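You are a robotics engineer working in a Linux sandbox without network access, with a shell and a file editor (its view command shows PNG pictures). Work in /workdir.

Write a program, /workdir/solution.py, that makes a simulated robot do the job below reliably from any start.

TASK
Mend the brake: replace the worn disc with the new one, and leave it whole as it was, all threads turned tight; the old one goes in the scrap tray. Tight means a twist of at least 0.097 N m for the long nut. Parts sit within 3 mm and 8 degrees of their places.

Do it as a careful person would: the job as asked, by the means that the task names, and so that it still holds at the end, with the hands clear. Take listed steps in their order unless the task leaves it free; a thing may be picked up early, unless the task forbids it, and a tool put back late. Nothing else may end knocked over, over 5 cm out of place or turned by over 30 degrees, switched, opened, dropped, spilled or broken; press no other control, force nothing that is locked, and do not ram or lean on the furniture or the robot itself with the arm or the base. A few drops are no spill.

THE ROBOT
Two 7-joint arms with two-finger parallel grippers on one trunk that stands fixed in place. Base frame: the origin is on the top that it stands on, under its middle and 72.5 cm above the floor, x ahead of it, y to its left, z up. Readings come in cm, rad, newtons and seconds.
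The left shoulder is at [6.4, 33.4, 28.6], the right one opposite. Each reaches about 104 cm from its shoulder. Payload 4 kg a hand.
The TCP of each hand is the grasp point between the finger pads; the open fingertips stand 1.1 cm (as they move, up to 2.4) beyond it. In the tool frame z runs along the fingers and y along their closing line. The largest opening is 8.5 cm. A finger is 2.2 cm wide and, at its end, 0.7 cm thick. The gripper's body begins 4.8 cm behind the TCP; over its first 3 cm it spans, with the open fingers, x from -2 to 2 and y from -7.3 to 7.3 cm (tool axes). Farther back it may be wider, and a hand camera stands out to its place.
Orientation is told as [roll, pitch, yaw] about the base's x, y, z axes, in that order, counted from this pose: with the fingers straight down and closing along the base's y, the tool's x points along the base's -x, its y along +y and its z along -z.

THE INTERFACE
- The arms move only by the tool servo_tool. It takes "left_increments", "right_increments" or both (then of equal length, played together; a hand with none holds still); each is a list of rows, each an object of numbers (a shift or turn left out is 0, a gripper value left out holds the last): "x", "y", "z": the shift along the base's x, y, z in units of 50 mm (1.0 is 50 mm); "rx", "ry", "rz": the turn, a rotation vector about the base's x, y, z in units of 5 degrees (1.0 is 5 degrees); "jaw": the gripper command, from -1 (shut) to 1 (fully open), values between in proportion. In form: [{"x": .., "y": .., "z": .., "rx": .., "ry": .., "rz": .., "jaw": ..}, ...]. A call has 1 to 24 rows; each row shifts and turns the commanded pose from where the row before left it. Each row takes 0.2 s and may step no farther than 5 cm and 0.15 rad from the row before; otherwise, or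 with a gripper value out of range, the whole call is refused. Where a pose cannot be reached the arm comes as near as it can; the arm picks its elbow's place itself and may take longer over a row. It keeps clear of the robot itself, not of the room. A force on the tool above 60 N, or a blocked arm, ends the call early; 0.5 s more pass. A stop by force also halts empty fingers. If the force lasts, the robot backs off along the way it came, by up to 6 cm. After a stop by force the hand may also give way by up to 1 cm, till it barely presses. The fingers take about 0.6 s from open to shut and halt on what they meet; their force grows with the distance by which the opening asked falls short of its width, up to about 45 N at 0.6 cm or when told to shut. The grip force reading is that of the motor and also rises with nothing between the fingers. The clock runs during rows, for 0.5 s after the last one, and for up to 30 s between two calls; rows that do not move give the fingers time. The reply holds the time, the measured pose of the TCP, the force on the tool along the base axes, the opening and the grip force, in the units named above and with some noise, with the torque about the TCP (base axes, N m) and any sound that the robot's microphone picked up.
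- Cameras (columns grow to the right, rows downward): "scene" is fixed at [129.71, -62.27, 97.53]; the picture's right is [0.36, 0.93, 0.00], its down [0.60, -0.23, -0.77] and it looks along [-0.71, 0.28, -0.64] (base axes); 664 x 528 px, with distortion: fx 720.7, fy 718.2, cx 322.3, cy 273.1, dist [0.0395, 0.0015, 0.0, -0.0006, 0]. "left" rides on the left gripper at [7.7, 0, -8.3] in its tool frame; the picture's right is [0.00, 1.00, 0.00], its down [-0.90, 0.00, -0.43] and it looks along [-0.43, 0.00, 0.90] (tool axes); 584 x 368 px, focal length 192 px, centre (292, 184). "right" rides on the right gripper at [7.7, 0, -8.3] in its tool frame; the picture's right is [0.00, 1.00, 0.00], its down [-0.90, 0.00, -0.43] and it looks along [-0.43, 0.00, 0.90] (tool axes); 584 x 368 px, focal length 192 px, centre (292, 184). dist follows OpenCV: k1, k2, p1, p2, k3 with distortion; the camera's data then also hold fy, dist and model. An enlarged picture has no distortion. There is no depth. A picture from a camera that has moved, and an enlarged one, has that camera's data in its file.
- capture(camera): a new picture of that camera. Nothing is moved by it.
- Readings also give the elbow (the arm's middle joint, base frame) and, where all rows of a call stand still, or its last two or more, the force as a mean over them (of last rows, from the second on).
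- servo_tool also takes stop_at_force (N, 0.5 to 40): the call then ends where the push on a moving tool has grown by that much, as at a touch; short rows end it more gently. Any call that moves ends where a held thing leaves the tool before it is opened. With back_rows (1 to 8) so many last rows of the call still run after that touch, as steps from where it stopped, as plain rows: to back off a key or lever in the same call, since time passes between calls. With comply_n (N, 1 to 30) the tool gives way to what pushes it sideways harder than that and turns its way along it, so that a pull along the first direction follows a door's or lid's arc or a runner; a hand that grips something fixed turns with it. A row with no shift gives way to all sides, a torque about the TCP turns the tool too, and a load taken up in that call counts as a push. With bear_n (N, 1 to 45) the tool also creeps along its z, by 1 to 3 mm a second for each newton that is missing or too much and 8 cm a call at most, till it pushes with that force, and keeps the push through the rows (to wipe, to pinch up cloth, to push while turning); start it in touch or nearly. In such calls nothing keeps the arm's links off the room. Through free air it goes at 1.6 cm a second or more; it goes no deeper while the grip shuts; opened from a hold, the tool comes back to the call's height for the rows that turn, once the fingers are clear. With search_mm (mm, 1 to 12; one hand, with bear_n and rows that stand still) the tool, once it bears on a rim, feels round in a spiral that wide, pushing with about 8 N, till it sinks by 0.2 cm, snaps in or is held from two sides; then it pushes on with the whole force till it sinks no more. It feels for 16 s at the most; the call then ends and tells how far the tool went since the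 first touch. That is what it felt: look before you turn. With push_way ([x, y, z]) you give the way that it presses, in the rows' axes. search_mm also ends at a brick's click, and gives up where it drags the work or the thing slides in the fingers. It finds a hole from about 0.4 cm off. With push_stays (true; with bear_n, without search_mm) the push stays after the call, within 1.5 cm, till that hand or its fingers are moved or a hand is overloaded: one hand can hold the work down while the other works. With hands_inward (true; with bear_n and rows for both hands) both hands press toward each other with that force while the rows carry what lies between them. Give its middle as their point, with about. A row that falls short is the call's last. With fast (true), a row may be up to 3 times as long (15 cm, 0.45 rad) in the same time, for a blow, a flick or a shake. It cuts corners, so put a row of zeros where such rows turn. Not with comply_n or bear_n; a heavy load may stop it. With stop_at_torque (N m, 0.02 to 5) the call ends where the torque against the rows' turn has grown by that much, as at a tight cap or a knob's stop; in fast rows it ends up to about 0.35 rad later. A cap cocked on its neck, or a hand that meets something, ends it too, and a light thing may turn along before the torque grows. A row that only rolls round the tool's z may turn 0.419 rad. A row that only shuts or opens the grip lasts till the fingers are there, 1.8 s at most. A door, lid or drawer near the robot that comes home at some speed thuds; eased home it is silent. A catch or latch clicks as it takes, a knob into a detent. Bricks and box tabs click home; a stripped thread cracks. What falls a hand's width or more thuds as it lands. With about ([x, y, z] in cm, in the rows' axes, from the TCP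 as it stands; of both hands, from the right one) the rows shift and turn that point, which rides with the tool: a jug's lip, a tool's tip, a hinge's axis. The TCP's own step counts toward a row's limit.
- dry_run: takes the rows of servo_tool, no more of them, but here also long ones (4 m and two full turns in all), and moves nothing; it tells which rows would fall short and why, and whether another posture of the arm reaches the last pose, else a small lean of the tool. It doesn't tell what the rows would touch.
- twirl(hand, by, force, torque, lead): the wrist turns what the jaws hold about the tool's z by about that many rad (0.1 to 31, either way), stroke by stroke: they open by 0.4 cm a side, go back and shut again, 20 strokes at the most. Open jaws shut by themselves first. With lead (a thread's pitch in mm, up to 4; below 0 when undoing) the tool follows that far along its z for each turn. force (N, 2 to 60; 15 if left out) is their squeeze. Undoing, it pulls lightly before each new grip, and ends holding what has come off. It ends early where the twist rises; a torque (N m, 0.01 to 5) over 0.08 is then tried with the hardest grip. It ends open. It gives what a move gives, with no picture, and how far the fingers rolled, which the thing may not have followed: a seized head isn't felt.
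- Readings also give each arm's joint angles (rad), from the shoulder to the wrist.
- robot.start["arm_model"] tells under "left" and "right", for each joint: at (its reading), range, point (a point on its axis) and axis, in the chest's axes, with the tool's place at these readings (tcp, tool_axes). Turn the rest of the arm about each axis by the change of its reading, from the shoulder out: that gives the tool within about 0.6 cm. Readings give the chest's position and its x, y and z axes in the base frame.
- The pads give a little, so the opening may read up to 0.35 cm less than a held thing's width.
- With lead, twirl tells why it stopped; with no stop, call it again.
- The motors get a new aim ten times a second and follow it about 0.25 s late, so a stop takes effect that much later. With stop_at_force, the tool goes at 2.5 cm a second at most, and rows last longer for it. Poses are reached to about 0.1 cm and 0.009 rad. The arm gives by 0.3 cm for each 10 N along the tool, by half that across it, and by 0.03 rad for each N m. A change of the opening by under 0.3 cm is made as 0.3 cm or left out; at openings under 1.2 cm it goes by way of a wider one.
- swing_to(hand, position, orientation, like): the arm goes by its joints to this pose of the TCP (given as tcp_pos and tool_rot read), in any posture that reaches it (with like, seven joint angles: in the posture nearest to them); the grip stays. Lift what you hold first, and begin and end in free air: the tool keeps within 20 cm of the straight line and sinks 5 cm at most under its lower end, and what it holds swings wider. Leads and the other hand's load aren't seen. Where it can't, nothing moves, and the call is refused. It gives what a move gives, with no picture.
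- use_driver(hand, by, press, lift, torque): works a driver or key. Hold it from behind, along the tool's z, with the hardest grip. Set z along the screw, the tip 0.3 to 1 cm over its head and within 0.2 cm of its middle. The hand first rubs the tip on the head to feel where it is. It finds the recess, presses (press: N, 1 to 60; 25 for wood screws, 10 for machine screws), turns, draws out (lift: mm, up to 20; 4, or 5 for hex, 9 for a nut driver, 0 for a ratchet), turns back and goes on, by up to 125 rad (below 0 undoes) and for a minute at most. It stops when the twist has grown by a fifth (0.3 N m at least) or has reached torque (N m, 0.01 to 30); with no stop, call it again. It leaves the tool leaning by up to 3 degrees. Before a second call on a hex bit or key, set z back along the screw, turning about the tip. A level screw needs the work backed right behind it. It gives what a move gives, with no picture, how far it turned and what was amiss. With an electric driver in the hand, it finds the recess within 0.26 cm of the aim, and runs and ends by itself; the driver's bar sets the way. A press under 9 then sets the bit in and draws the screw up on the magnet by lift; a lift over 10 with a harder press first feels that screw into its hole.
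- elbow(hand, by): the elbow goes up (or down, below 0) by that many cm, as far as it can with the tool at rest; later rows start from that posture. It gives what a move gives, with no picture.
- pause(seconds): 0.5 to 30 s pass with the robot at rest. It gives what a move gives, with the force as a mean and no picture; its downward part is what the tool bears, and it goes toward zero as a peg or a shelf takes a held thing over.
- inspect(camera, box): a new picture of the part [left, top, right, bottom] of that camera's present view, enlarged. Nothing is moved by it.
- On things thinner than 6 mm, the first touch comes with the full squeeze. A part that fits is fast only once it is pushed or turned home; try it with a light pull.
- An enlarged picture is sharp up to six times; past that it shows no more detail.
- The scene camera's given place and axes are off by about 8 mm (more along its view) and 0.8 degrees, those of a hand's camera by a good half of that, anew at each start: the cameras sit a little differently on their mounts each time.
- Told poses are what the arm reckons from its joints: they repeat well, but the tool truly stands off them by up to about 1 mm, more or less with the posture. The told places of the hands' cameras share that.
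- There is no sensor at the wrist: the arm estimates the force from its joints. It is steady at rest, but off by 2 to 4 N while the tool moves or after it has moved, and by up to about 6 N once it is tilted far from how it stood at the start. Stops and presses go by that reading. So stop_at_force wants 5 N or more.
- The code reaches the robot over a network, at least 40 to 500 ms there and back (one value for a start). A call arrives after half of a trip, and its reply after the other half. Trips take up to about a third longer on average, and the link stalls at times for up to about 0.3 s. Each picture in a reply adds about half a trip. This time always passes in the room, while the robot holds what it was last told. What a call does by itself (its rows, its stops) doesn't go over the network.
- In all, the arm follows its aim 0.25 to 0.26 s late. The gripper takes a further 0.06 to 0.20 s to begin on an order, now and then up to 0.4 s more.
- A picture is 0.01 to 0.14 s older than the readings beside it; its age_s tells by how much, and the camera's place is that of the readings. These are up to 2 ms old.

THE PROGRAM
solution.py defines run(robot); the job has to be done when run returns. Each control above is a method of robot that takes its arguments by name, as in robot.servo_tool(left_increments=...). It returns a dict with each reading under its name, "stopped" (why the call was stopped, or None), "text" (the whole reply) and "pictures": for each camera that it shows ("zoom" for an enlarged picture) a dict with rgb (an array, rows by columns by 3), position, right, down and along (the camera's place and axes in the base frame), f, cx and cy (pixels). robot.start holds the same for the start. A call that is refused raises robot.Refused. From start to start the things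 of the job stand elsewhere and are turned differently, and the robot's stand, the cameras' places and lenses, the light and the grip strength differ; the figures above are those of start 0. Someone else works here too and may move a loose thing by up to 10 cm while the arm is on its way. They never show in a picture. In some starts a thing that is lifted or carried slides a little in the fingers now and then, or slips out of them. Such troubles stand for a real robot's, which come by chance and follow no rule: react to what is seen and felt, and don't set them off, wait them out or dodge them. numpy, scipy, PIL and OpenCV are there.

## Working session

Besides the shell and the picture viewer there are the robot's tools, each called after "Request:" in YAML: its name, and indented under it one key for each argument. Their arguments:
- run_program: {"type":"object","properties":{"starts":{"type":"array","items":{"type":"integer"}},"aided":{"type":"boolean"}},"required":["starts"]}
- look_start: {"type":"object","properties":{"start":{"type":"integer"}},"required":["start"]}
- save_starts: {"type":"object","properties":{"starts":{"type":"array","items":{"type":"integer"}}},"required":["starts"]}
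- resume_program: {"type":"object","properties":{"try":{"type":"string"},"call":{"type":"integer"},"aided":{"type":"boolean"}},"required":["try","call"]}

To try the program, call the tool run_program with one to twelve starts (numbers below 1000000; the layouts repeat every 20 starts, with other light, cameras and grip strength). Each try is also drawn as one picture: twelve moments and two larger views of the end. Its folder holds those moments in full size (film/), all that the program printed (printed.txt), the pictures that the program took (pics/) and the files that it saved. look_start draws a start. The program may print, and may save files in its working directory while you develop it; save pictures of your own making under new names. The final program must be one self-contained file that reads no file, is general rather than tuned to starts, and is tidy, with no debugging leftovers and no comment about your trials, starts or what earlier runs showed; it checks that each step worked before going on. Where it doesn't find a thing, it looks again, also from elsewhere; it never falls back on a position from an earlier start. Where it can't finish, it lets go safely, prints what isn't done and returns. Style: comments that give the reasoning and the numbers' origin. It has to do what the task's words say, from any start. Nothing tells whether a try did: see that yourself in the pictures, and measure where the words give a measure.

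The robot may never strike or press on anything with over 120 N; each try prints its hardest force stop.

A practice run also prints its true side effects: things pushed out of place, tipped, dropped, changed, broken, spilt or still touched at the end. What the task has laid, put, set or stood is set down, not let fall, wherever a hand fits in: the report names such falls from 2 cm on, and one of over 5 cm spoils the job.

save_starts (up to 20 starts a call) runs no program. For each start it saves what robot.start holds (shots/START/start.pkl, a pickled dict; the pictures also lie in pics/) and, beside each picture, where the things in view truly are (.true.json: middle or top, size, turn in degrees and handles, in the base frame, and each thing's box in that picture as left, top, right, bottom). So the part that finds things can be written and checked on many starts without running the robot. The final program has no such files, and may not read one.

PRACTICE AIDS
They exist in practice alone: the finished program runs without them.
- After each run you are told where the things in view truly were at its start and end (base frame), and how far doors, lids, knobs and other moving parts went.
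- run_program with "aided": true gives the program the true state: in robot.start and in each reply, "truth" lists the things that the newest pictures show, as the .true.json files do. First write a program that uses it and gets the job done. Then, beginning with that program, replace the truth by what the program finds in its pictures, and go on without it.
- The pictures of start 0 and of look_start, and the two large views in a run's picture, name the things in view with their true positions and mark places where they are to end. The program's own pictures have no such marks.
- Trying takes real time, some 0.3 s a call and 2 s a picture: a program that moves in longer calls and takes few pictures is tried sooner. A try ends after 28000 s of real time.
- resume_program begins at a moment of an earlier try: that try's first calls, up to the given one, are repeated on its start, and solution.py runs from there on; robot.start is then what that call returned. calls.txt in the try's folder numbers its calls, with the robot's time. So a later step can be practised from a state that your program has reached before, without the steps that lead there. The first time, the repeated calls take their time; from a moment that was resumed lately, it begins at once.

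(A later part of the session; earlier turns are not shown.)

```bash
cd /workdir && ls && wc -l src/*.py && cat build.sh && cat src/a_head.py src/b_parts.py
```

```text
build.sh
dev
lastrun.sh
off.sh
old
pics
runs
sheet.py
shots
solution.py
src
start0
summ.py
   101 src/a_head.py
   254 src/b_parts.py
   404 src/c_vision.py
   226 src/d_arm.py
   394 src/e_bench.py
   644 src/f_job.py
  2023 total
#!/bin/bash
# build.sh [dev]: joins the modules into solution.py
cd /workdir
if [ "$1" = dev ]; then cat src/*.py dev/hooks.py $2 > solution.py; else cat src/*.py > solution.py; fi
python3 -m py_compile solution.py && rm -rf __pycache__; wc -l solution.py; date
"""Mend the motor brake: swap the worn disc for the new one and close the brake again.

The order follows the leaflet, first backwards and then forwards: hood, three long nuts,
magnet, disc. One arm does the work. Its hand camera is calibrated on the hood, and every
part is then found by fitting its known edges to enlarged pictures: before it is taken, in
the fingers, and once more after it is put in place.

Units are cm, rad, N and N m. A part's frame has its origin in the middle of its underside.
"""
import re
from contextlib import suppress
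from functools import partial
from itertools import islice

import cv2
import numpy as np
from scipy import ndimage
from scipy.spatial.transform import Rotation

UP = np.array([0.0, 0.0, 1.0])
SIXTH = np.pi / 3


class Trouble(Exception):
    """A step could not be done; the text says why."""


class Impasse(Trouble):
    """Trouble that another attempt won't cure."""


# ---------------------------------------------------------------- poses

def wrap(angle, period=2 * np.pi):
    return (angle + period / 2) % period - period / 2


def flat(vector):
    """Length of a vector's level part."""
    return float(np.hypot(vector[0], vector[1]))


def heading(angle):
    return np.array([np.cos(angle), np.sin(angle), 0.0])


def pose(position, yaw=0.0, pitch=0.0, roll=0.0):
    """A 4 x 4 pose. For a hand, the angles count from 'fingers down', as its readings do:
    the camera then lies toward -x of this frame, and the fingers close along its y."""
    matrix = np.eye(4)
    matrix[:3, :3] = Rotation.from_euler("xyz", [roll, pitch, yaw]).as_matrix()
    matrix[:3, 3] = position
    return matrix


def nudge(six):
    """The pose of a small shift and rotation vector."""
    matrix = np.eye(4)
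    matrix[:3, :3] = Rotation.from_rotvec(six[3:]).as_matrix()
    matrix[:3, 3] = six[:3]
    return matrix


def shifted(matrix, by):
    return pose(by) @ matrix


def at_height(matrix, z):
    return shifted(matrix, UP * (z - matrix[2, 3]))


def carried(matrix, points):
    """Points of a frame, seen from outside it. A stack of poses gives a stack of results."""
    moved = np.asarray(points, float) @ np.swapaxes(matrix[..., :3, :3], -1, -2)
    return moved + (matrix[..., None, :3, 3] if matrix.ndim > 2 else matrix[:3, 3])


def turned(matrix, angle):
    """A pose turned about its own z."""
    return matrix @ pose((0, 0, 0), angle)


def place_of(matrix):
    return matrix[..., :3, 3].copy()


def yaw_of(matrix):
    """Read from the y axis, which stays level when a hand pitches."""
    return float(np.arctan2(-matrix[0, 1], matrix[1, 1]))


def apart(first, second):
    """The distance and the angle between two poses."""
    rest = np.linalg.inv(first) @ second
    return np.linalg.norm(rest[:3, 3]), Rotation.from_matrix(rest[:3, :3]).magnitude()


def lean_of(matrix):
    return np.arccos(np.clip(matrix[..., 2, 2], -1, 1))


# ---------------------------------------------------------------- the parts
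# Sizes were measured by fitting circles to calibrated pictures, to about 0.03 cm.

def circle(radius, z, count, x=0.0, y=0.0):
    """Edge points as rows of (place, tangent)."""
    turn = (np.arange(count) + 0.5) * 2 * np.pi / count
    cos, sin, zero = np.cos(turn), np.sin(turn), np.zeros(count)
    return np.c_[x + radius * cos, y + radius * sin, z + zero, -sin, cos, zero]


def polygon(corners, z, per_side):
    """Edge points on the sides of a level polygon, keeping off its corners."""
    corners = np.asarray(corners, float)
    rows = []
    for start, end in zip(corners, np.roll(corners, -1, axis=0)):
        way = (end - start) / np.linalg.norm(end - start)
        rows += [[*(start + share * (end - start)), z, *way, 0.0]
                 for share in np.linspace(0.14, 0.86, per_side)]
    return np.array(rows)


def hexagon(across_flats, z, per_side):
    """With a corner on x and flats facing y, as the fingers hold it at the same yaw."""
    return polygon([heading(k * SIXTH)[:2] * across_flats / 3 ** 0.5 for k in range(6)],
                   z, per_side)


def rectangle(half_x, half_y, z, per_side):
    return polygon([(half_x, half_y), (-half_x, half_y), (-half_x, -half_y), (half_x, -half_y)],
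                   z, per_side)


def ridges(across_flats, length, count):
    """Edge points along the six ridges of a hexagonal bar."""
    return np.array([[*heading(k * SIXTH)[:2] * across_flats / 3 ** 0.5, z, *UP]
                     for k in range(6) for z in np.linspace(0.1, 0.9, count) * length])


class Shape:
    """Edges to look for, the turn after which they repeat (0 if the shape is round), and
    the cylinders that the shape is made of: body as (radius, bottom, top) on its axis, and
    lugs as (radius, bottom, top, x, y) beside it."""

    def __init__(self, edges, period=0.0, body=(), lugs=()):
        edges = np.vstack(edges)
        self.points, self.tangents = edges[:, :3], edges[:, 3:]
        self.period, self.body, self.lugs = period, body, lugs
        self.radius = max([np.hypot(*self.points[:, :2].T).max()]
                          + [radius + np.hypot(x, y) for radius, _, _, x, y in lugs])
        self.height = body[-1][2] if body else float(self.points[:, 2].max())

    def middle(self, where):
        return carried(where, UP * self.height / 2)

    def resting(self, lean):
        """The pose in which it leans by so much, its y side uppermost, and just touches the
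        bench with its middle over the origin."""
        lowest = min(z * np.cos(lean) - radius * np.sin(lean)
                     for radius, *ends in self.body for z in ends)
        return pose((0, self.height / 2 * np.sin(lean), -lowest), roll=lean)


STUDS = [heading(np.pi / 2 + k * 2 * SIXTH) * 5.0 for k in range(3)]


def lug_holes(radius, z):
    return [circle(radius, z, 16, *stud[:2]) for stud in STUDS]


HOOD_BODY = [(6.25, 0, 6.25), (5.75, 6.25, 6.8), (1.85, 6.8, 8.55)]
HOOD_TOP = [circle(1.7, 8.6, 24), circle(1.9, 8.4, 24), circle(5.75, 6.8, 56), circle(6.25, 6.25, 56)]
HOOD_FOOT = [circle(6.25, 0, 56), circle(6.0, 0, 56)]
MAGNET_BODY = [(3.8, 0, 2.45), (2.0, 2.45, 3.9)]
MAGNET_TOP = [circle(2.0, 3.9, 32), circle(0.85, 3.9, 20), circle(3.8, 2.45, 48)]
MAGNET_FOOT = [circle(3.79, 0, 48), circle(1.85, 0, 32)]
MAGNET_LUGS = [(0.9, 1.2, 2.0, *stud[:2]) for stud in STUDS]
DISC_BODY = [(3.8, 0, 0.78), (1.68, 0.78, 2.1)]
DISC_TOP = [circle(3.8, 0.78, 40), circle(2.6, 0.78, 36), circle(1.68, 2.1, 24), hexagon(2.06, 2.1, 8)]
DISC_FOOT = [circle(3.8, 0, 40), circle(2.6, 0, 36), hexagon(2.06, 0, 8)]
NUT_BODY = [(0.63, 0, 2.0)]
NUT_TOP = [circle(0.43, 2.0, 30), hexagon(1.24, 1.98, 7), hexagon(1.27, 0.02, 7)]

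HOOD = Shape(HOOD_TOP, 0.0, HOOD_BODY)
MAGNET = Shape(MAGNET_TOP + lug_holes(0.47, 2.0), 2 * SIXTH, MAGNET_BODY, MAGNET_LUGS)
# With the nuts on, their bores show where the holes in the lugs are.
CLAMPED_MAGNET = Shape(MAGNET_TOP + lug_holes(0.43, 4.0), 2 * SIXTH, MAGNET_BODY)
DISC = Shape(DISC_TOP, SIXTH, DISC_BODY)
NUT = Shape(NUT_TOP, SIXTH, NUT_BODY)
TRAY_HALVES = (8.0, 7.0)
TRAY = Shape([rectangle(*TRAY_HALVES, 3.5, 14), rectangle(7.73, 6.73, 3.5, 14)], np.pi)
PLATE = Shape([rectangle(8.5, 8.5, 0.6, 16)], np.pi / 2, [(6.4, 0.6, 10.5)])

# Heights over the bench, which is the base frame's z = 0: the parts' undersides on the motor.
HOOD_SEAT, DISC_SEAT, MAGNET_SEAT, NUT_SEAT = 9.7, 10.5, 11.35, 13.35
STUD_TOP, BOX_TOP, TRAY_FLOOR = 14.8, 8.3, 0.4


# ---------------------------------------------------------------- holding them

MAX_OPENING = 8.5
HALF_FINGER = 1.1
QUARTER = np.pi / 2
ALL_ROUND = np.arange(24) * SIXTH / 4


def finger_reach(opening):
    """How far the fingertips stand beyond the TCP: 1.1 cm when open, 2.4 cm when shut."""
    return float(np.interp(opening, [0, 2, 3.8, 5.7, 8.5], [2.4, 2.4, 2.3, 2.0, 1.1]))


def over_face(z, aside=0.0):
    """Fingertips that end at height z, just over the face that a boss stands on. A pitched
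    hand grips nearer to its tips' lower corner, and that corner stays at this height."""
    return lambda pitch: (aside or -0.5 * np.clip(pitch / 0.3, -1, 1), 0,
                          z + HALF_FINGER * abs(np.sin(pitch)))


def past_edge(y, z):
    """Fingertips that reach 0.7 cm beyond a point on a rim."""
    return lambda pitch: (-0.7 * np.sin(pitch), y, z - 0.7 * np.cos(pitch))


def by_nuts_end(start):
    """Fingertips on a lying nut, from some way along it: one corner clears the bench now, and
    the other once the nut stands."""
    return lambda pitch: (np.sign(pitch) * (HALF_FINGER * abs(np.cos(pitch)) - 0.55), 0,
                          start + HALF_FINGER * abs(np.sin(pitch)))


class Grip:
    """One way to hold a part. The fingers close on width, with their tips' middle at
    tips(pitch), from any of the yaws and pitches (degrees, to either side). These count in
    the part's frame, or in another one that is given within it."""

    def __init__(self, width, tips, yaws, pitches, frame=np.eye(4)):
        self.width = width
        # The opening on the way in and out. Beside a nut on the motor there is little room.
        self.wide = min(width + (1.1 if width < 2.5 else 1.6), MAX_OPENING) if width else 0.0
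        pitches = np.radians(sorted({side * pitch for pitch in pitches for side in (1, -1)}))
        self.holds = np.array([frame @ pose((0, 0, 0), yaw) @ pose(tips(pitch), 0, pitch)
                               @ pose(UP * finger_reach(width))
                               for pitch in pitches for yaw in yaws])


class Lie:
    """One way in which a part can rest: it leans by lean and shows the edges of shape. The
    first of its grips is the proper one; the others serve to get it out of a corner. It may be
    set down at the leans in aims: onward, which is a step nearer to upright, or else as it was."""

    def __init__(self, lean, shape, grips, onward=0.0):
        self.lean, self.shape, self.grips, self.aims = lean, shape, grips, sorted({onward, lean})


def round_lies(shape, top, foot, boss, face, rim, onward):
    """The lies of a part with a boss (its width) on a face (its height). Upright or on its
    side it is held by the boss; upside down by its rim: (width, tips, yaws)."""
    both, under = (Shape(edges, shape.period, shape.body, shape.lugs) for edges in (top + foot[:1], foot))
    return [Lie(0.0, shape, [Grip(boss, over_face(face + 0.25), ALL_ROUND, range(0, 46, 5))]),
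            Lie(QUARTER, both, [Grip(boss, over_face(face + 0.25), ALL_ROUND, range(30, 91, 10))]),
            Lie(np.pi, under, [Grip(*rim, range(120, 181, 15))], onward)]


# A hand near the bench can pitch by 35 degrees to the camera's side and 60 to the other, so a
# hold turns a part by little more than a quarter turn. Hood and magnet rest on their side in
# between. The disc can't, but it tips upright by itself from under 80 degrees.
HOOD_LIES = round_lies(HOOD, HOOD_TOP, HOOD_FOOT, 3.8, 6.85,
                       (0.25, past_edge(6.12, 0.9), ALL_ROUND), QUARTER)
MAGNET_LIES = round_lies(MAGNET, MAGNET_TOP, MAGNET_FOOT + lug_holes(0.55, 1.2), 4.0, 2.45,
                         (7.6, past_edge(0, 0.6), QUARTER + ALL_ROUND[::4]), QUARTER)
DISC_LIES = round_lies(DISC, DISC_TOP, DISC_FOOT, 3.4, 0.72,
                       (7.6, past_edge(0, 0.4), ALL_ROUND), np.radians(73))
# A lying nut turns two ridges to the fingers, or its ends. In a corner, the pads' edges will do.
ENDWISE = pose(UP * 1.0, roll=-QUARTER)
NUT_LIES = [Lie(0.0, NUT, [Grip(1.3, over_face(0.85), ALL_ROUND[::4], range(0, 21, 5)),
                           Grip(1.3, over_face(0.4, aside=0.7), ALL_ROUND[::4], range(0, 41, 10))]),
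            Lie(QUARTER, Shape(NUT_TOP + [circle(0.43, 0, 30), ridges(1.27, 2.0, 14)], SIXTH, NUT_BODY),
                [Grip(1.45, by_nuts_end(0.22), (QUARTER, -QUARTER), range(30, 91, 5)),
                 Grip(1.45, by_nuts_end(0.9), (QUARTER, -QUARTER), range(40, 91, 10)),
                 Grip(2.0, over_face(-0.5), (0, np.pi), range(0, 51, 10), ENDWISE)])]
# The shut fingers on a point: with their tips' middle, or with the lower corner if they pitch.
TOUCHING = Grip(0.0, lambda pitch: (-np.clip(pitch / 0.3, -1, 1) * np.cos(pitch), 0,
                                    HALF_FINGER * abs(np.sin(pitch))), ALL_ROUND, range(0, 61, 10))


class Thing:
    """A loose thing; pose is where it was last seen or put, None if that isn't known."""

    def __init__(self, name, shape, colour=None):
        self.name, self.shape, self.colour = name, shape, colour
        self.pose = None
        self.mounted = False            # whether it is in its place on the motor
        self.lost_at = None             # where it was last known to be, while it is missing

    @property
    def outline(self):
        """The edges that it shows as it lies."""
        return self.shape

    @property
    def solids(self):
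        """Upright rounded boxes that cover it, each from the bench up: (pose, half length,
        half width, corner radius, top)."""
        if self.shape is TRAY:
            x, y = TRAY_HALVES
            return ([(self.pose, x, y, 0, TRAY_FLOOR)]
                    + [(self.pose @ pose((side * x, 0, 0)), 0, y, 0.3, 3.5) for side in (1, -1)]
                    + [(self.pose @ pose((0, side * y, 0)), x, 0, 0.3, 3.5) for side in (1, -1)])
        axis, solids = self.pose[:3, 2], []
        sin, cos = flat(axis), abs(axis[2])
        for radius, bottom, top, x, y in [(*one, 0, 0) for one in self.shape.body] + [*self.shape.lugs]:
            middle, half = carried(self.pose, (x, y, (bottom + top) / 2)), (top - bottom) / 2
            solids += [(pose(middle, np.arctan2(axis[1], axis[0])), half * sin, radius * (1 - cos),
                        radius * cos, middle[2] + half * cos + radius * sin)]
        return solids

    def lose(self):
        self.lost_at, self.pose, self.mounted = self.shape.middle(self.pose), None, False


class Part(Thing):
    """A part of the brake; seat is its pose on the motor."""

    def __init__(self, name, lies, colour=None):
        super().__init__(name, lies[0].shape, colour)
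        self.lies, self.seat, self.handled = lies, None, False
        # How far the hand may lean at the seat (rad). A nut is turned about the hand's axis.
        self.seat_lean = 0.06 if self.shape is NUT else 0.6

    def mount(self, where):
        self.pose, self.seat, self.mounted = where, where, True

    def lie_at(self, lean):
        return min(self.lies, key=lambda lie: abs(lie.lean - lean))

    @property
    def lie(self):
        return self.lie_at(lean_of(self.pose))

    @property
    def outline(self):
        return self.lie.shape

    @property
    def like_poses(self):
        """The poses that describe how it rests: a lying nut is the same from both ends."""
        lying_nut = self.shape is NUT and self.lie.lean
        return [self.pose] + [self.pose @ pose(UP * NUT.height, pitch=np.pi)] * bool(lying_nut)

    @property
    def on_bench(self):
        """Whether it rests on the bare bench, rather than on or against something else."""
        rest = self.shape.resting(self.lie.lean)
        return abs(lean_of(self.pose) - self.lie.lean) < 0.05 and self.pose[2, 3] - rest[2, 3] < 0.25
```

```bash
cd /workdir && cat src/c_vision.py
```

```text
# ---------------------------------------------------------------- seeing

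class View:
    """One picture. mount is the camera's error (shift and turn in its own axes). hand and
    opening tell where the fingers stood, and screens lists shapes and their poses, so that
    edges behind these are left out."""

    def __init__(self, picture, mount=None, hand=None, opening=8.5):
        self.picture, self.rgb = picture, np.asarray(picture["rgb"])
        self.hand, self.opening, self.screens = hand, opening, []
        self.told = np.eye(4)
        self.told[:3] = np.c_[picture["right"], picture["down"], picture["along"],
                              picture["position"]]
        self.remount(np.zeros(6) if mount is None else mount)
        self.slopes = {}

    def remount(self, mount):
        self.frame = self.told @ nudge(mount)
        self.eye = place_of(self.frame)

    def project(self, points):
        """Pixel indices (column, row) of points; far outside for those behind the camera."""
        local = (np.asarray(points, float) - self.eye) @ self.frame[:3, :3]
        plane = np.where(local[..., 2:] > 0.5,
                         local[..., :2] / np.maximum(local[..., 2:], 0.5), 9.0)
        picture = self.picture
        if "dist" in picture:
            # The tangential terms shift a point by under half a pixel and are left out.
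            square = np.minimum((plane ** 2).sum(-1, keepdims=True), 1.0)
            plane = plane * (1 + picture["dist"][0] * square + picture["dist"][1] * square ** 2)
        return (plane * [picture["f"], picture.get("fy", picture["f"])]
                + [picture["cx"] - 0.5, picture["cy"] - 0.5])

    def ground(self, column, row, z):
        """The point at height z that a pixel shows (distortion left out)."""
        picture = self.picture
        ray = self.frame[:3, :3] @ [(column + 0.5 - picture["cx"]) / picture["f"],
                                    (row + 0.5 - picture["cy"]) / picture["f"], 1.0]
        return self.eye + ray * (z - self.eye[2]) / min(ray[2], -1e-3)

    def scale(self, point):
        """Pixels per cm at a point."""
        return self.picture["f"] / max(0.5, (point - self.eye) @ self.frame[:3, 2])

    def framed(self, pixels, margin=2):
        rows, columns = self.rgb.shape[:2]
        return ((pixels >= margin) & (pixels <= [columns - 1 - margin, rows - 1 - margin])).all(-1)

    def sample(self, image, pixels):
        rows, columns = image.shape[:2]
        return image[np.clip(np.rint(pixels[..., 1]), 0, rows - 1).astype(int),
                     np.clip(np.rint(pixels[..., 0]), 0, columns - 1).astype(int)]

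    def slope(self, blur):
        """Colour gradients along columns and rows, and their noise level. The square root
        of the brightness evens out edges in shade and in glare."""
        if blur not in self.slopes:
            image = cv2.GaussianBlur(np.sqrt(self.rgb.astype(np.float32)), (0, 0), blur)
            down, across = np.gradient(image, axis=(0, 1))
            noise = np.percentile(np.sqrt((across ** 2 + down ** 2).sum(2))[::3, ::3], 35)
            self.slopes[blur] = across, down, max(float(noise), 0.02 / blur)
        return self.slopes[blur]

    def behind_fingers(self, points):
        """Whether the line of sight to each point passes a finger or the gripper's body."""
        if self.hand is None:
            return np.zeros(np.shape(points)[:-1], bool)
        into_hand = np.linalg.inv(self.hand)
        local, eye = carried(into_hand, points), carried(into_hand, self.eye)
        hidden = np.zeros(local.shape[:-1], bool)
        tip = finger_reach(self.opening)
        # The fingers are 2.2 cm wide; test where the ray crosses planes through them.
        for x in np.linspace(-1.2, 1.2, 5):
            share = (x - eye[0]) / np.maximum(local[..., 0] - eye[0], 1e-6)
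            crossing = eye + share[..., None] * (local - eye)
            side, above_tip = abs(crossing[..., 1]) - self.opening / 2, crossing[..., 2] + tip
            finger = (above_tip > -0.1) & (side > -0.08) & (side < 1.2 + 0.6 * above_tip)
            body = (above_tip > 3.7) & (abs(crossing[..., 1]) < 7.5)
            hidden |= (share < 1) & (finger | body)
        return hidden

    def behind(self, points, shape, where):
        """Whether the line of sight to each point passes through a shape's body."""
        into_shape = np.linalg.inv(where)
        local = carried(into_shape, points)
        rays = carried(into_shape, self.eye) - local
        climb = np.where(abs(rays[..., 2:]) > 1e-6, rays[..., 2:], 1e-6)
        hidden = np.zeros(local.shape[:-1], bool)
        to_axis = -(local * rays)[..., :2].sum(-1) / ((rays[..., :2] ** 2).sum(-1) + 1e-9)
        for radius, bottom, top in shape.body:
            # The body is shrunk a little, so that it doesn't hide its own edges.
            ends = ([bottom + 0.05, top - 0.05] - local[..., 2:]) / climb
            first, last = np.maximum(ends.min(-1), 0), np.minimum(ends.max(-1), 1)
            nearest = local + np.clip(to_axis, first, last)[..., None] * rays
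            hidden |= (first < last) & (np.linalg.norm(nearest[..., :2], axis=-1) < radius - 0.05)
        return hidden

    def outline(self, shape, where):
        """A shape's edge points in the picture: pixels, normals, and which are in sight."""
        points = carried(where, shape.points)
        pixels = self.project(points)
        along = self.project(points + 0.01 * shape.tangents @ where[:3, :3].T) - pixels
        normals = along[:, ::-1] * [1, -1] / (np.linalg.norm(along, axis=1)[:, None] + 1e-9)
        in_sight = self.framed(pixels) & ~self.behind_fingers(points)
        for screen in [(shape, where)] + self.screens:
            in_sight &= ~self.behind(points, *screen)
        return pixels, normals, in_sight

    def snap(self, shape, where, reach):
        """Look for each edge point's edge up to reach (cm) to either side of it.
        Gives the pixels found, the normals, which were found and which are in sight."""
        pixels, normals, in_sight = self.outline(shape, where)
        span = max(2.0, reach * self.scale(carried(where, shape.points.mean(0))))
        steps = np.linspace(-span, span, 41)
        probes = (pixels[:, None] + steps[:, None] * normals[:, None]).astype(np.float32)
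        across, down, noise = self.slope(1.0)
        across, down = (cv2.remap(image, probes[..., 0], probes[..., 1], cv2.INTER_LINEAR)
                        for image in (across, down))
        strength = np.linalg.norm(across * normals[:, None, :1] + down * normals[:, None, 1:],
                                  axis=2)
        whole = np.sqrt((across ** 2 + down ** 2).sum(2))
        # An edge counts if it is a peak, well above the grain, and runs the expected way.
        peak = np.zeros(strength.shape, bool)
        peak[:, 1:-1] = (strength[:, 1:-1] >= strength[:, :-2]) & (strength[:, 1:-1] > strength[:, 2:])
        peak &= (strength > 2.5 * noise) & (strength > 0.87 * whole)
        best = (peak * np.sqrt(strength) * np.exp(-(steps / span) ** 2)).argmax(1)
        index = np.arange(len(pixels))
        return probes[index, best], normals, peak[index, best] & in_sight, in_sight

    def silhouette(self, shape, where, grown=0.0):
        """Mask of the pixels that a shape's body covers, grown by some cm."""
        rims = [circle(radius + grown, z, 24)[:, :3] for radius, bottom, top in shape.body
                for z in (bottom - grown, top + grown)]
        pixels = np.rint(self.project(carried(where, np.vstack(rims)))).astype(np.int32)
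        return cv2.fillConvexPoly(np.zeros(self.rgb.shape[:2], np.uint8), cv2.convexHull(pixels), 1) > 0

    def tint(self, colour):
        """Mask of the red, green or yellow (brass, brake lining) pixels. Ratios are taken
        against the picture's greyer half, which cancels the camera's colour cast."""
        logs = np.log(cv2.GaussianBlur(self.rgb.astype(np.float32), (0, 0), 0.8) + 12)
        warm, cold = logs[..., 0] - logs[..., 1], logs[..., 2] - logs[..., 1]
        vivid = abs(warm) + abs(cold)
        grey = vivid <= np.median(vivid)
        warm, cold = warm - np.median(warm[grey]), cold - np.median(cold[grey])
        if colour == "red":
            return (warm > 0.35) & (cold > -0.4 * warm)
        if colour == "green":
            return (warm < -0.13) & (cold < -0.02)
        return (cold < -0.25) & (warm > -0.08) & (warm < -1.1 * cold)


def search(view, shape, guess, span, turn=0.0, count=1, axes=None, swivel=False):
    """The likeliest poses of a shape within span (cm) of a guess, best first. Poses are
    scored by how well the picture's edges run along the shape's. The shifts lie in the level
    plane, or along the two given axes. The shape turns by up to turn about its own axis; with
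    swivel it turns about the vertical instead, so that it leans in any direction."""
    axes = np.eye(3)[:2] if axes is None else axes
    scale = view.scale(carried(guess, shape.points.mean(0)))
    step = max(span / 32, 1.5 / scale, 0.12 if swivel and shape.radius > 1 else 0.03)
    across, down, noise = view.slope(round(max(0.8, 0.6 * step * scale), 1))
    xx, yy, xy = (across ** 2).sum(2), (down ** 2).sum(2), (across * down).sum(2)
    field = np.dstack([xx - yy, 2 * xy]) / (xx + yy + (4 * noise) ** 2)[..., None]
    field[[0, -1]], field[:, [0, -1]] = 0, 0
    line = np.arange(-round(span / step), round(span / step) + 1) * step
    shifts = line[:, None, None] * axes[0] + line[None, :, None] * axes[1]
    if swivel:
        middle, steps = shape.middle(guess), int(12 + 36 * np.sin(lean_of(guess)))
        guesses = [pose(middle, 2 * np.pi * k / steps) @ shifted(guess, -middle) for k in range(steps)]
    else:
        turn = min(turn, shape.period / 2)
        steps = 1 + 2 * int(np.ceil(turn / max(step / shape.radius, 0.04)))
        guesses = [turned(guess, angle) for angle in np.linspace(-turn, turn, steps)]
    scores = []
    for where in guesses:
        _, normals, in_sight = view.outline(shape, where)
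        if in_sight.sum() < 0.3 * len(in_sight) or span > shape.radius:
            in_sight = ~view.behind(carried(where, shape.points), shape, where)
        doubled = np.c_[normals[:, 0] ** 2 - normals[:, 1] ** 2, 2 * normals.prod(1)][in_sight]
        pixels = view.project(carried(where, shape.points[in_sight]) + shifts[:, :, None])
        scores.append((view.sample(field, pixels) * doubled).sum(-1).mean(-1))
    best_guess, score = np.argmax(scores, axis=0), np.max(scores, axis=0)
    window = 1 + 2 * max(1, int(0.3 * shape.radius / step))
    peaks = np.argwhere(score == ndimage.maximum_filter(score, window))
    peaks = sorted(map(tuple, peaks), key=lambda cell: -score[cell])[:count]
    return [shifted(guesses[best_guess[cell]], shifts[cell]) for cell in peaks]


def solve(misses, start, sigma):
    """Robust Gauss-Newton on misses (pixels). sigma is each unknown's prior spread around
    zero; an unknown with a spread of 0 stays as it is."""
    values, free = np.array(start, float), np.flatnonzero(sigma)
    sigma = np.asarray(sigma, float)[free]
    for width in (4.0, 2.0, 1.0, 1.0):
        miss = misses(values)
        slopes = np.array([(misses(values + 1e-4 * np.eye(len(values))[k]) - miss) / 1e-4
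                           for k in free])
        weighted = slopes / (1 + (miss / width) ** 2)
        values[free] -= np.linalg.solve(weighted @ slopes.T + np.diag(sigma ** -2.0),
                                        weighted @ miss + values[free] / sigma ** 2)
    return values


def edge_misses(view, shape, where, match):
    pixels, normals, found, _ = match
    return ((view.project(carried(where, shape.points)) - pixels) * normals).sum(1)[found]


def agreement(view, shape, where):
    """The share of a shape's visible edges that the picture shows within 0.04 cm or 1 px."""
    match = view.snap(shape, where, 0.08)
    near = max(1.0, 0.04 * view.scale(carried(where, shape.points.mean(0))))
    hits = (abs(edge_misses(view, shape, where, match)) < near).sum()
    return hits / max(match[3].sum(), 0.4 * len(shape.points))


# Agreements: true sightings mostly reach 0.7 to 1, chance ones stay under 0.5.
SEEN, SURE = 0.55, 0.7
# The spreads of a fit's shifts and turns.
LEVEL = (1, 1, 0, 0, 0, 0.3)            # a part at a known height: it shifts and turns
UPRIGHT = (1, 1, 1, 0, 0, 0.3)          # its height is unknown too
ANYHOW = (1, 1, 1, 0.2, 0.2, 0.3)       # it may also lean


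def fit(views, shape, guess, sigma, reach=0.15, anchor=None):
    """Refine a pose on the edges in one or more views; gives it and its agreement. sigma
    is the spread of the shifts and turns in the anchor's frame, by default a level one."""
    anchor = pose(carried(guess, shape.points.mean(0))) if anchor is None else anchor
    shows_turn = shape.period > 0 or abs(anchor[:3, 2] @ guess[:3, 2]) < 0.9
    sigma = np.array(sigma, float) * [1, 1, 1, 1, 1, shows_turn]
    back = np.linalg.inv(anchor) @ guess
    six = np.zeros(6)
    for share in (1.0, 0.7, 0.5, 0.35):
        matches = [view.snap(shape, anchor @ nudge(six) @ back, max(0.04, reach * share))
                   for view in views]
        six = solve(lambda values: np.concatenate(
            [edge_misses(view, shape, anchor @ nudge(values) @ back, match)
             for view, match in zip(views, matches)]), six, sigma)
    where = anchor @ nudge(six) @ back
    return where, float(np.mean([agreement(view, shape, where) for view in views]))


def likeliest(results):
    """Of (pose, agreement) pairs, the one that agrees best."""
    return max(results, key=lambda result: result[1], default=(None, 0.0))


def locate(view, shape, guess, span, turn=np.pi, sigma=LEVEL, count=3, heights=(0.0,), swivel=False):
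    """Search and refine, starting from each of the heights (cm) over the guess. Gives the
    best pose and its agreement."""
    starts = [start for height in heights
              for start in search(view, shape, shifted(guess, UP * height), span, turn, count,
                                  swivel=swivel)]
    return likeliest(fit([view], shape, start, sigma, max(0.1, span / 20)) for start in starts)


def on_sightline(view, point, z):
    """The point at height z that a view shows in the same place as a given point."""
    return view.eye + (point - view.eye) * (z - view.eye[2]) / min(point[2] - view.eye[2], -1e-3)


def locate_resting(view, part, point, span, floor=0.0):
    """Fits of a part that rests in each of its lies on a level floor, near a line of sight."""
    def attempt(lie):
        rest = shifted(part.shape.resting(lie.lean), UP * floor)
        foot = on_sightline(view, point, part.shape.middle(rest)[2]) * [1, 1, 0]
        return locate(view, lie.shape, shifted(rest, foot), span, count=2, swivel=lie.lean == QUARTER)

    return map(attempt, part.lies)


def locate_askew(view, part, point, span, floor):
    """Fits of a part that leans on something, its lowest point about at a floor."""
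    def attempt(lean):
        shape, rest = part.lie_at(lean).shape, shifted(part.shape.resting(lean), UP * floor)
        foot = on_sightline(view, point, shape.middle(rest)[2]) * [1, 1, 0]
        start, = search(view, shape, shifted(rest, foot), span, swivel=True)
        start, _ = fit([view], shape, start, ANYHOW, 0.4)
        return locate(view, shape, start, 0.2, sigma=ANYHOW, count=1)

    return map(attempt, (0.2, 0.5, np.pi - 0.35))


# Spreads in the hand's frame: between flat pads a part can slide and pitch, and roll a little.
SAGGED = (0.02, 0.02, 0.5, 0.003, 0.003, 0.003)
PITCHED = (0.5, 0.03, 0.5, 0.005, 0.2, 0.02)
SLID = (0.5, 0.1, 0.5, 0.1, 0.2, 0.02)


def locate_held(view, shape, expected):
    """The pose of a part in the fingers. It is the expected one unless it has clearly slid."""
    pads = view.hand @ pose(UP * -1.7)
    into_pads = np.linalg.inv(pads) @ expected

    def slide(where):
        return place_of(where @ np.linalg.inv(into_pads) - pads)

    start, = search(view, shape, expected, 1.6, axes=np.array([pads[:3, 1], UP]))
    sagged = fit([view], shape, start, SAGGED, 0.08)
    results = [sagged, fit([view], shape, sagged[0], PITCHED, 0.08, anchor=pads)]
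    if sagged[1] < 0.8:
        for pitch in np.radians(np.arange(-60, 61, 6)):
            start, = search(view, shape, pads @ pose((0, 0, 0), 0, pitch) @ into_pads, 1.5,
                            axes=pads[:3, [0, 2]].T)
            results.append(fit([view], shape, start, SLID, min(0.3, 0.2 * shape.radius), anchor=pads))
    # One view tells a shift along the line of sight poorly, and a face looks much the same
    # when it tilts the other way. Weight only pulls a part down and swings it about the pads,
    # so the plainest account gets a lead, and a level shift or a wide swing counts against one.
    where, score = max(results, key=lambda result: (
        result[1] + 0.1 * (result is sagged) - 0.3 * apart(expected, result[0])[1]
        - 0.5 * max(flat(slide(result[0])) - 0.1, 0)))
    # What is smaller than this is the camera's error.
    still = np.linalg.norm(slide(where)) < 0.25 and apart(expected, where)[1] < (0.09 if shape.radius < 1 else 0.04)
    return expected if still or score < SEEN else where


def triangulate(views, points):
    """The point nearest to the lines along which the views see their points."""
    rays = [(point - view.eye) / np.linalg.norm(point - view.eye) for view, point in zip(views, points)]
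    across = [np.eye(3) - np.outer(ray, ray) for ray in rays]
    return np.linalg.solve(sum(across), sum(plane @ view.eye for plane, view in zip(across, views)))


def colour_spots(view, part, others=()):
    """Where patches of a thing's colour and of about its size lie, taken as on the bench.
    What other parts of that colour cover is left out."""
    mask = view.tint(part.colour)
    for other in others:
        if other.colour == part.colour:
            mask &= ~view.silhouette(other.shape, other.pose, 0.25)
    mask = cv2.morphologyEx(mask.astype(np.uint8), cv2.MORPH_CLOSE, np.ones((3, 3)))
    spots = []
    for contour in cv2.findContours(mask, cv2.RETR_EXTERNAL, cv2.CHAIN_APPROX_SIMPLE)[0]:
        rim = np.array([view.ground(*pixel, part.shape.height / 2)[:2] for pixel in contour[:, 0]])
        middle, radius = cv2.minEnclosingCircle(rim.astype(np.float32))
        if 0.5 * part.shape.radius < radius < 1.6 * part.shape.radius + 1.5:
            spots.append(np.array([*middle, part.shape.height / 2]))
    return spots


def spot(thing, views):
    """The pose of a coloured thing that stands on the bench in one of the views, or None."""
    results = []
    for view in views:
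        for point in colour_spots(view, thing):
            where, _ = locate(view, thing.shape, pose(point * [1, 1, 0]),
                              0.8 + 0.2 * thing.shape.radius, count=2)
            if thing.shape is TRAY:     # it may be cut off in one view, and then fits two ways
                where, _ = fit(views, TRAY, where, LEVEL, 0.3)
            results.append((where, agreement(view, thing.shape, where)))
    where, score = likeliest(results)
    return where if score > SEEN else None


def hood_candidates(views):
    """Places where a green cylinder of the motor's size would explain the pictures, best
    first. Pictures of the motor on the leaflet and green lockers fit one view at most."""
    xs, ys = np.meshgrid(np.arange(0.0, 95), np.arange(-70.0, 71), indexing="ij")
    feet = np.dstack([xs, ys, 0 * xs])
    body = np.array([heading(k * SIXTH) * 5.0 + UP * z for k in range(6) for z in (11, 15.5)])
    total = np.zeros(xs.shape)
    for view in views:
        green = cv2.blur(view.tint("green").astype(np.float32), (3, 3))

        def share(points):
            pixels = view.project(points)
            return (view.sample(green, pixels) * view.framed(pixels)).mean(-1)

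        away = (feet - view.eye) * [1, 1, 0]
        away /= np.linalg.norm(away, axis=2, keepdims=True) + 1e-6
        aside = np.cross(away, UP)
        around = [share(np.stack([feet + way * r + UP * 16.5 for r in (8.5, 10)], axis=2))
                  for way in (aside, -aside, away)]
        total += np.maximum(share(feet[:, :, None] + body) - 0.5 * np.sum(around, axis=0), 0)
    total = ndimage.gaussian_filter(total, 1.0)
    peaks = np.argwhere((total == ndimage.maximum_filter(total, 13)) & (total > 0.25))
    return [feet[cell] for cell in sorted(map(tuple, peaks), key=lambda cell: -total[cell])]


def calibrate(views, sightings):
    """The camera's mounting error and the hood's true place, from the hood as each view
    alone shows it. Turning the wrist between the views tells the two apart."""
    matches = [view.snap(HOOD, where, 0.06) for view, where in zip(views, sightings)]
    middle = np.mean([place_of(where) for where in sightings], axis=0) * [1, 1, 0]

    def hood(values):
        return pose(middle + [*values[6:], HOOD_SEAT])

    def misses(values):
        for view in views:
            view.remount(values[:6])
        return np.concatenate([edge_misses(view, HOOD, hood(values), match)
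                               for view, match in zip(views, matches)])

    # Spreads from the robot's data: some 0.5 cm (more along the view) and 0.5 degrees.
    # They are scaled down fivefold since neighbouring edge points do not err independently.
    sigma = np.array([0.5, 0.5, 1.0, 0.009, 0.009, 0.009, 5, 5]) / 5
    values = np.zeros(8)
    for reach in (0.12, 0.07, 0.05):
        values = solve(misses, solve(lambda v: misses(v) / 5, values, sigma * 5), sigma)
        misses(values)
        matches = [view.snap(HOOD, hood(values), reach) for view in views]
    return values[:6], hood(values), min(agreement(view, HOOD, hood(values)) for view in views)
```

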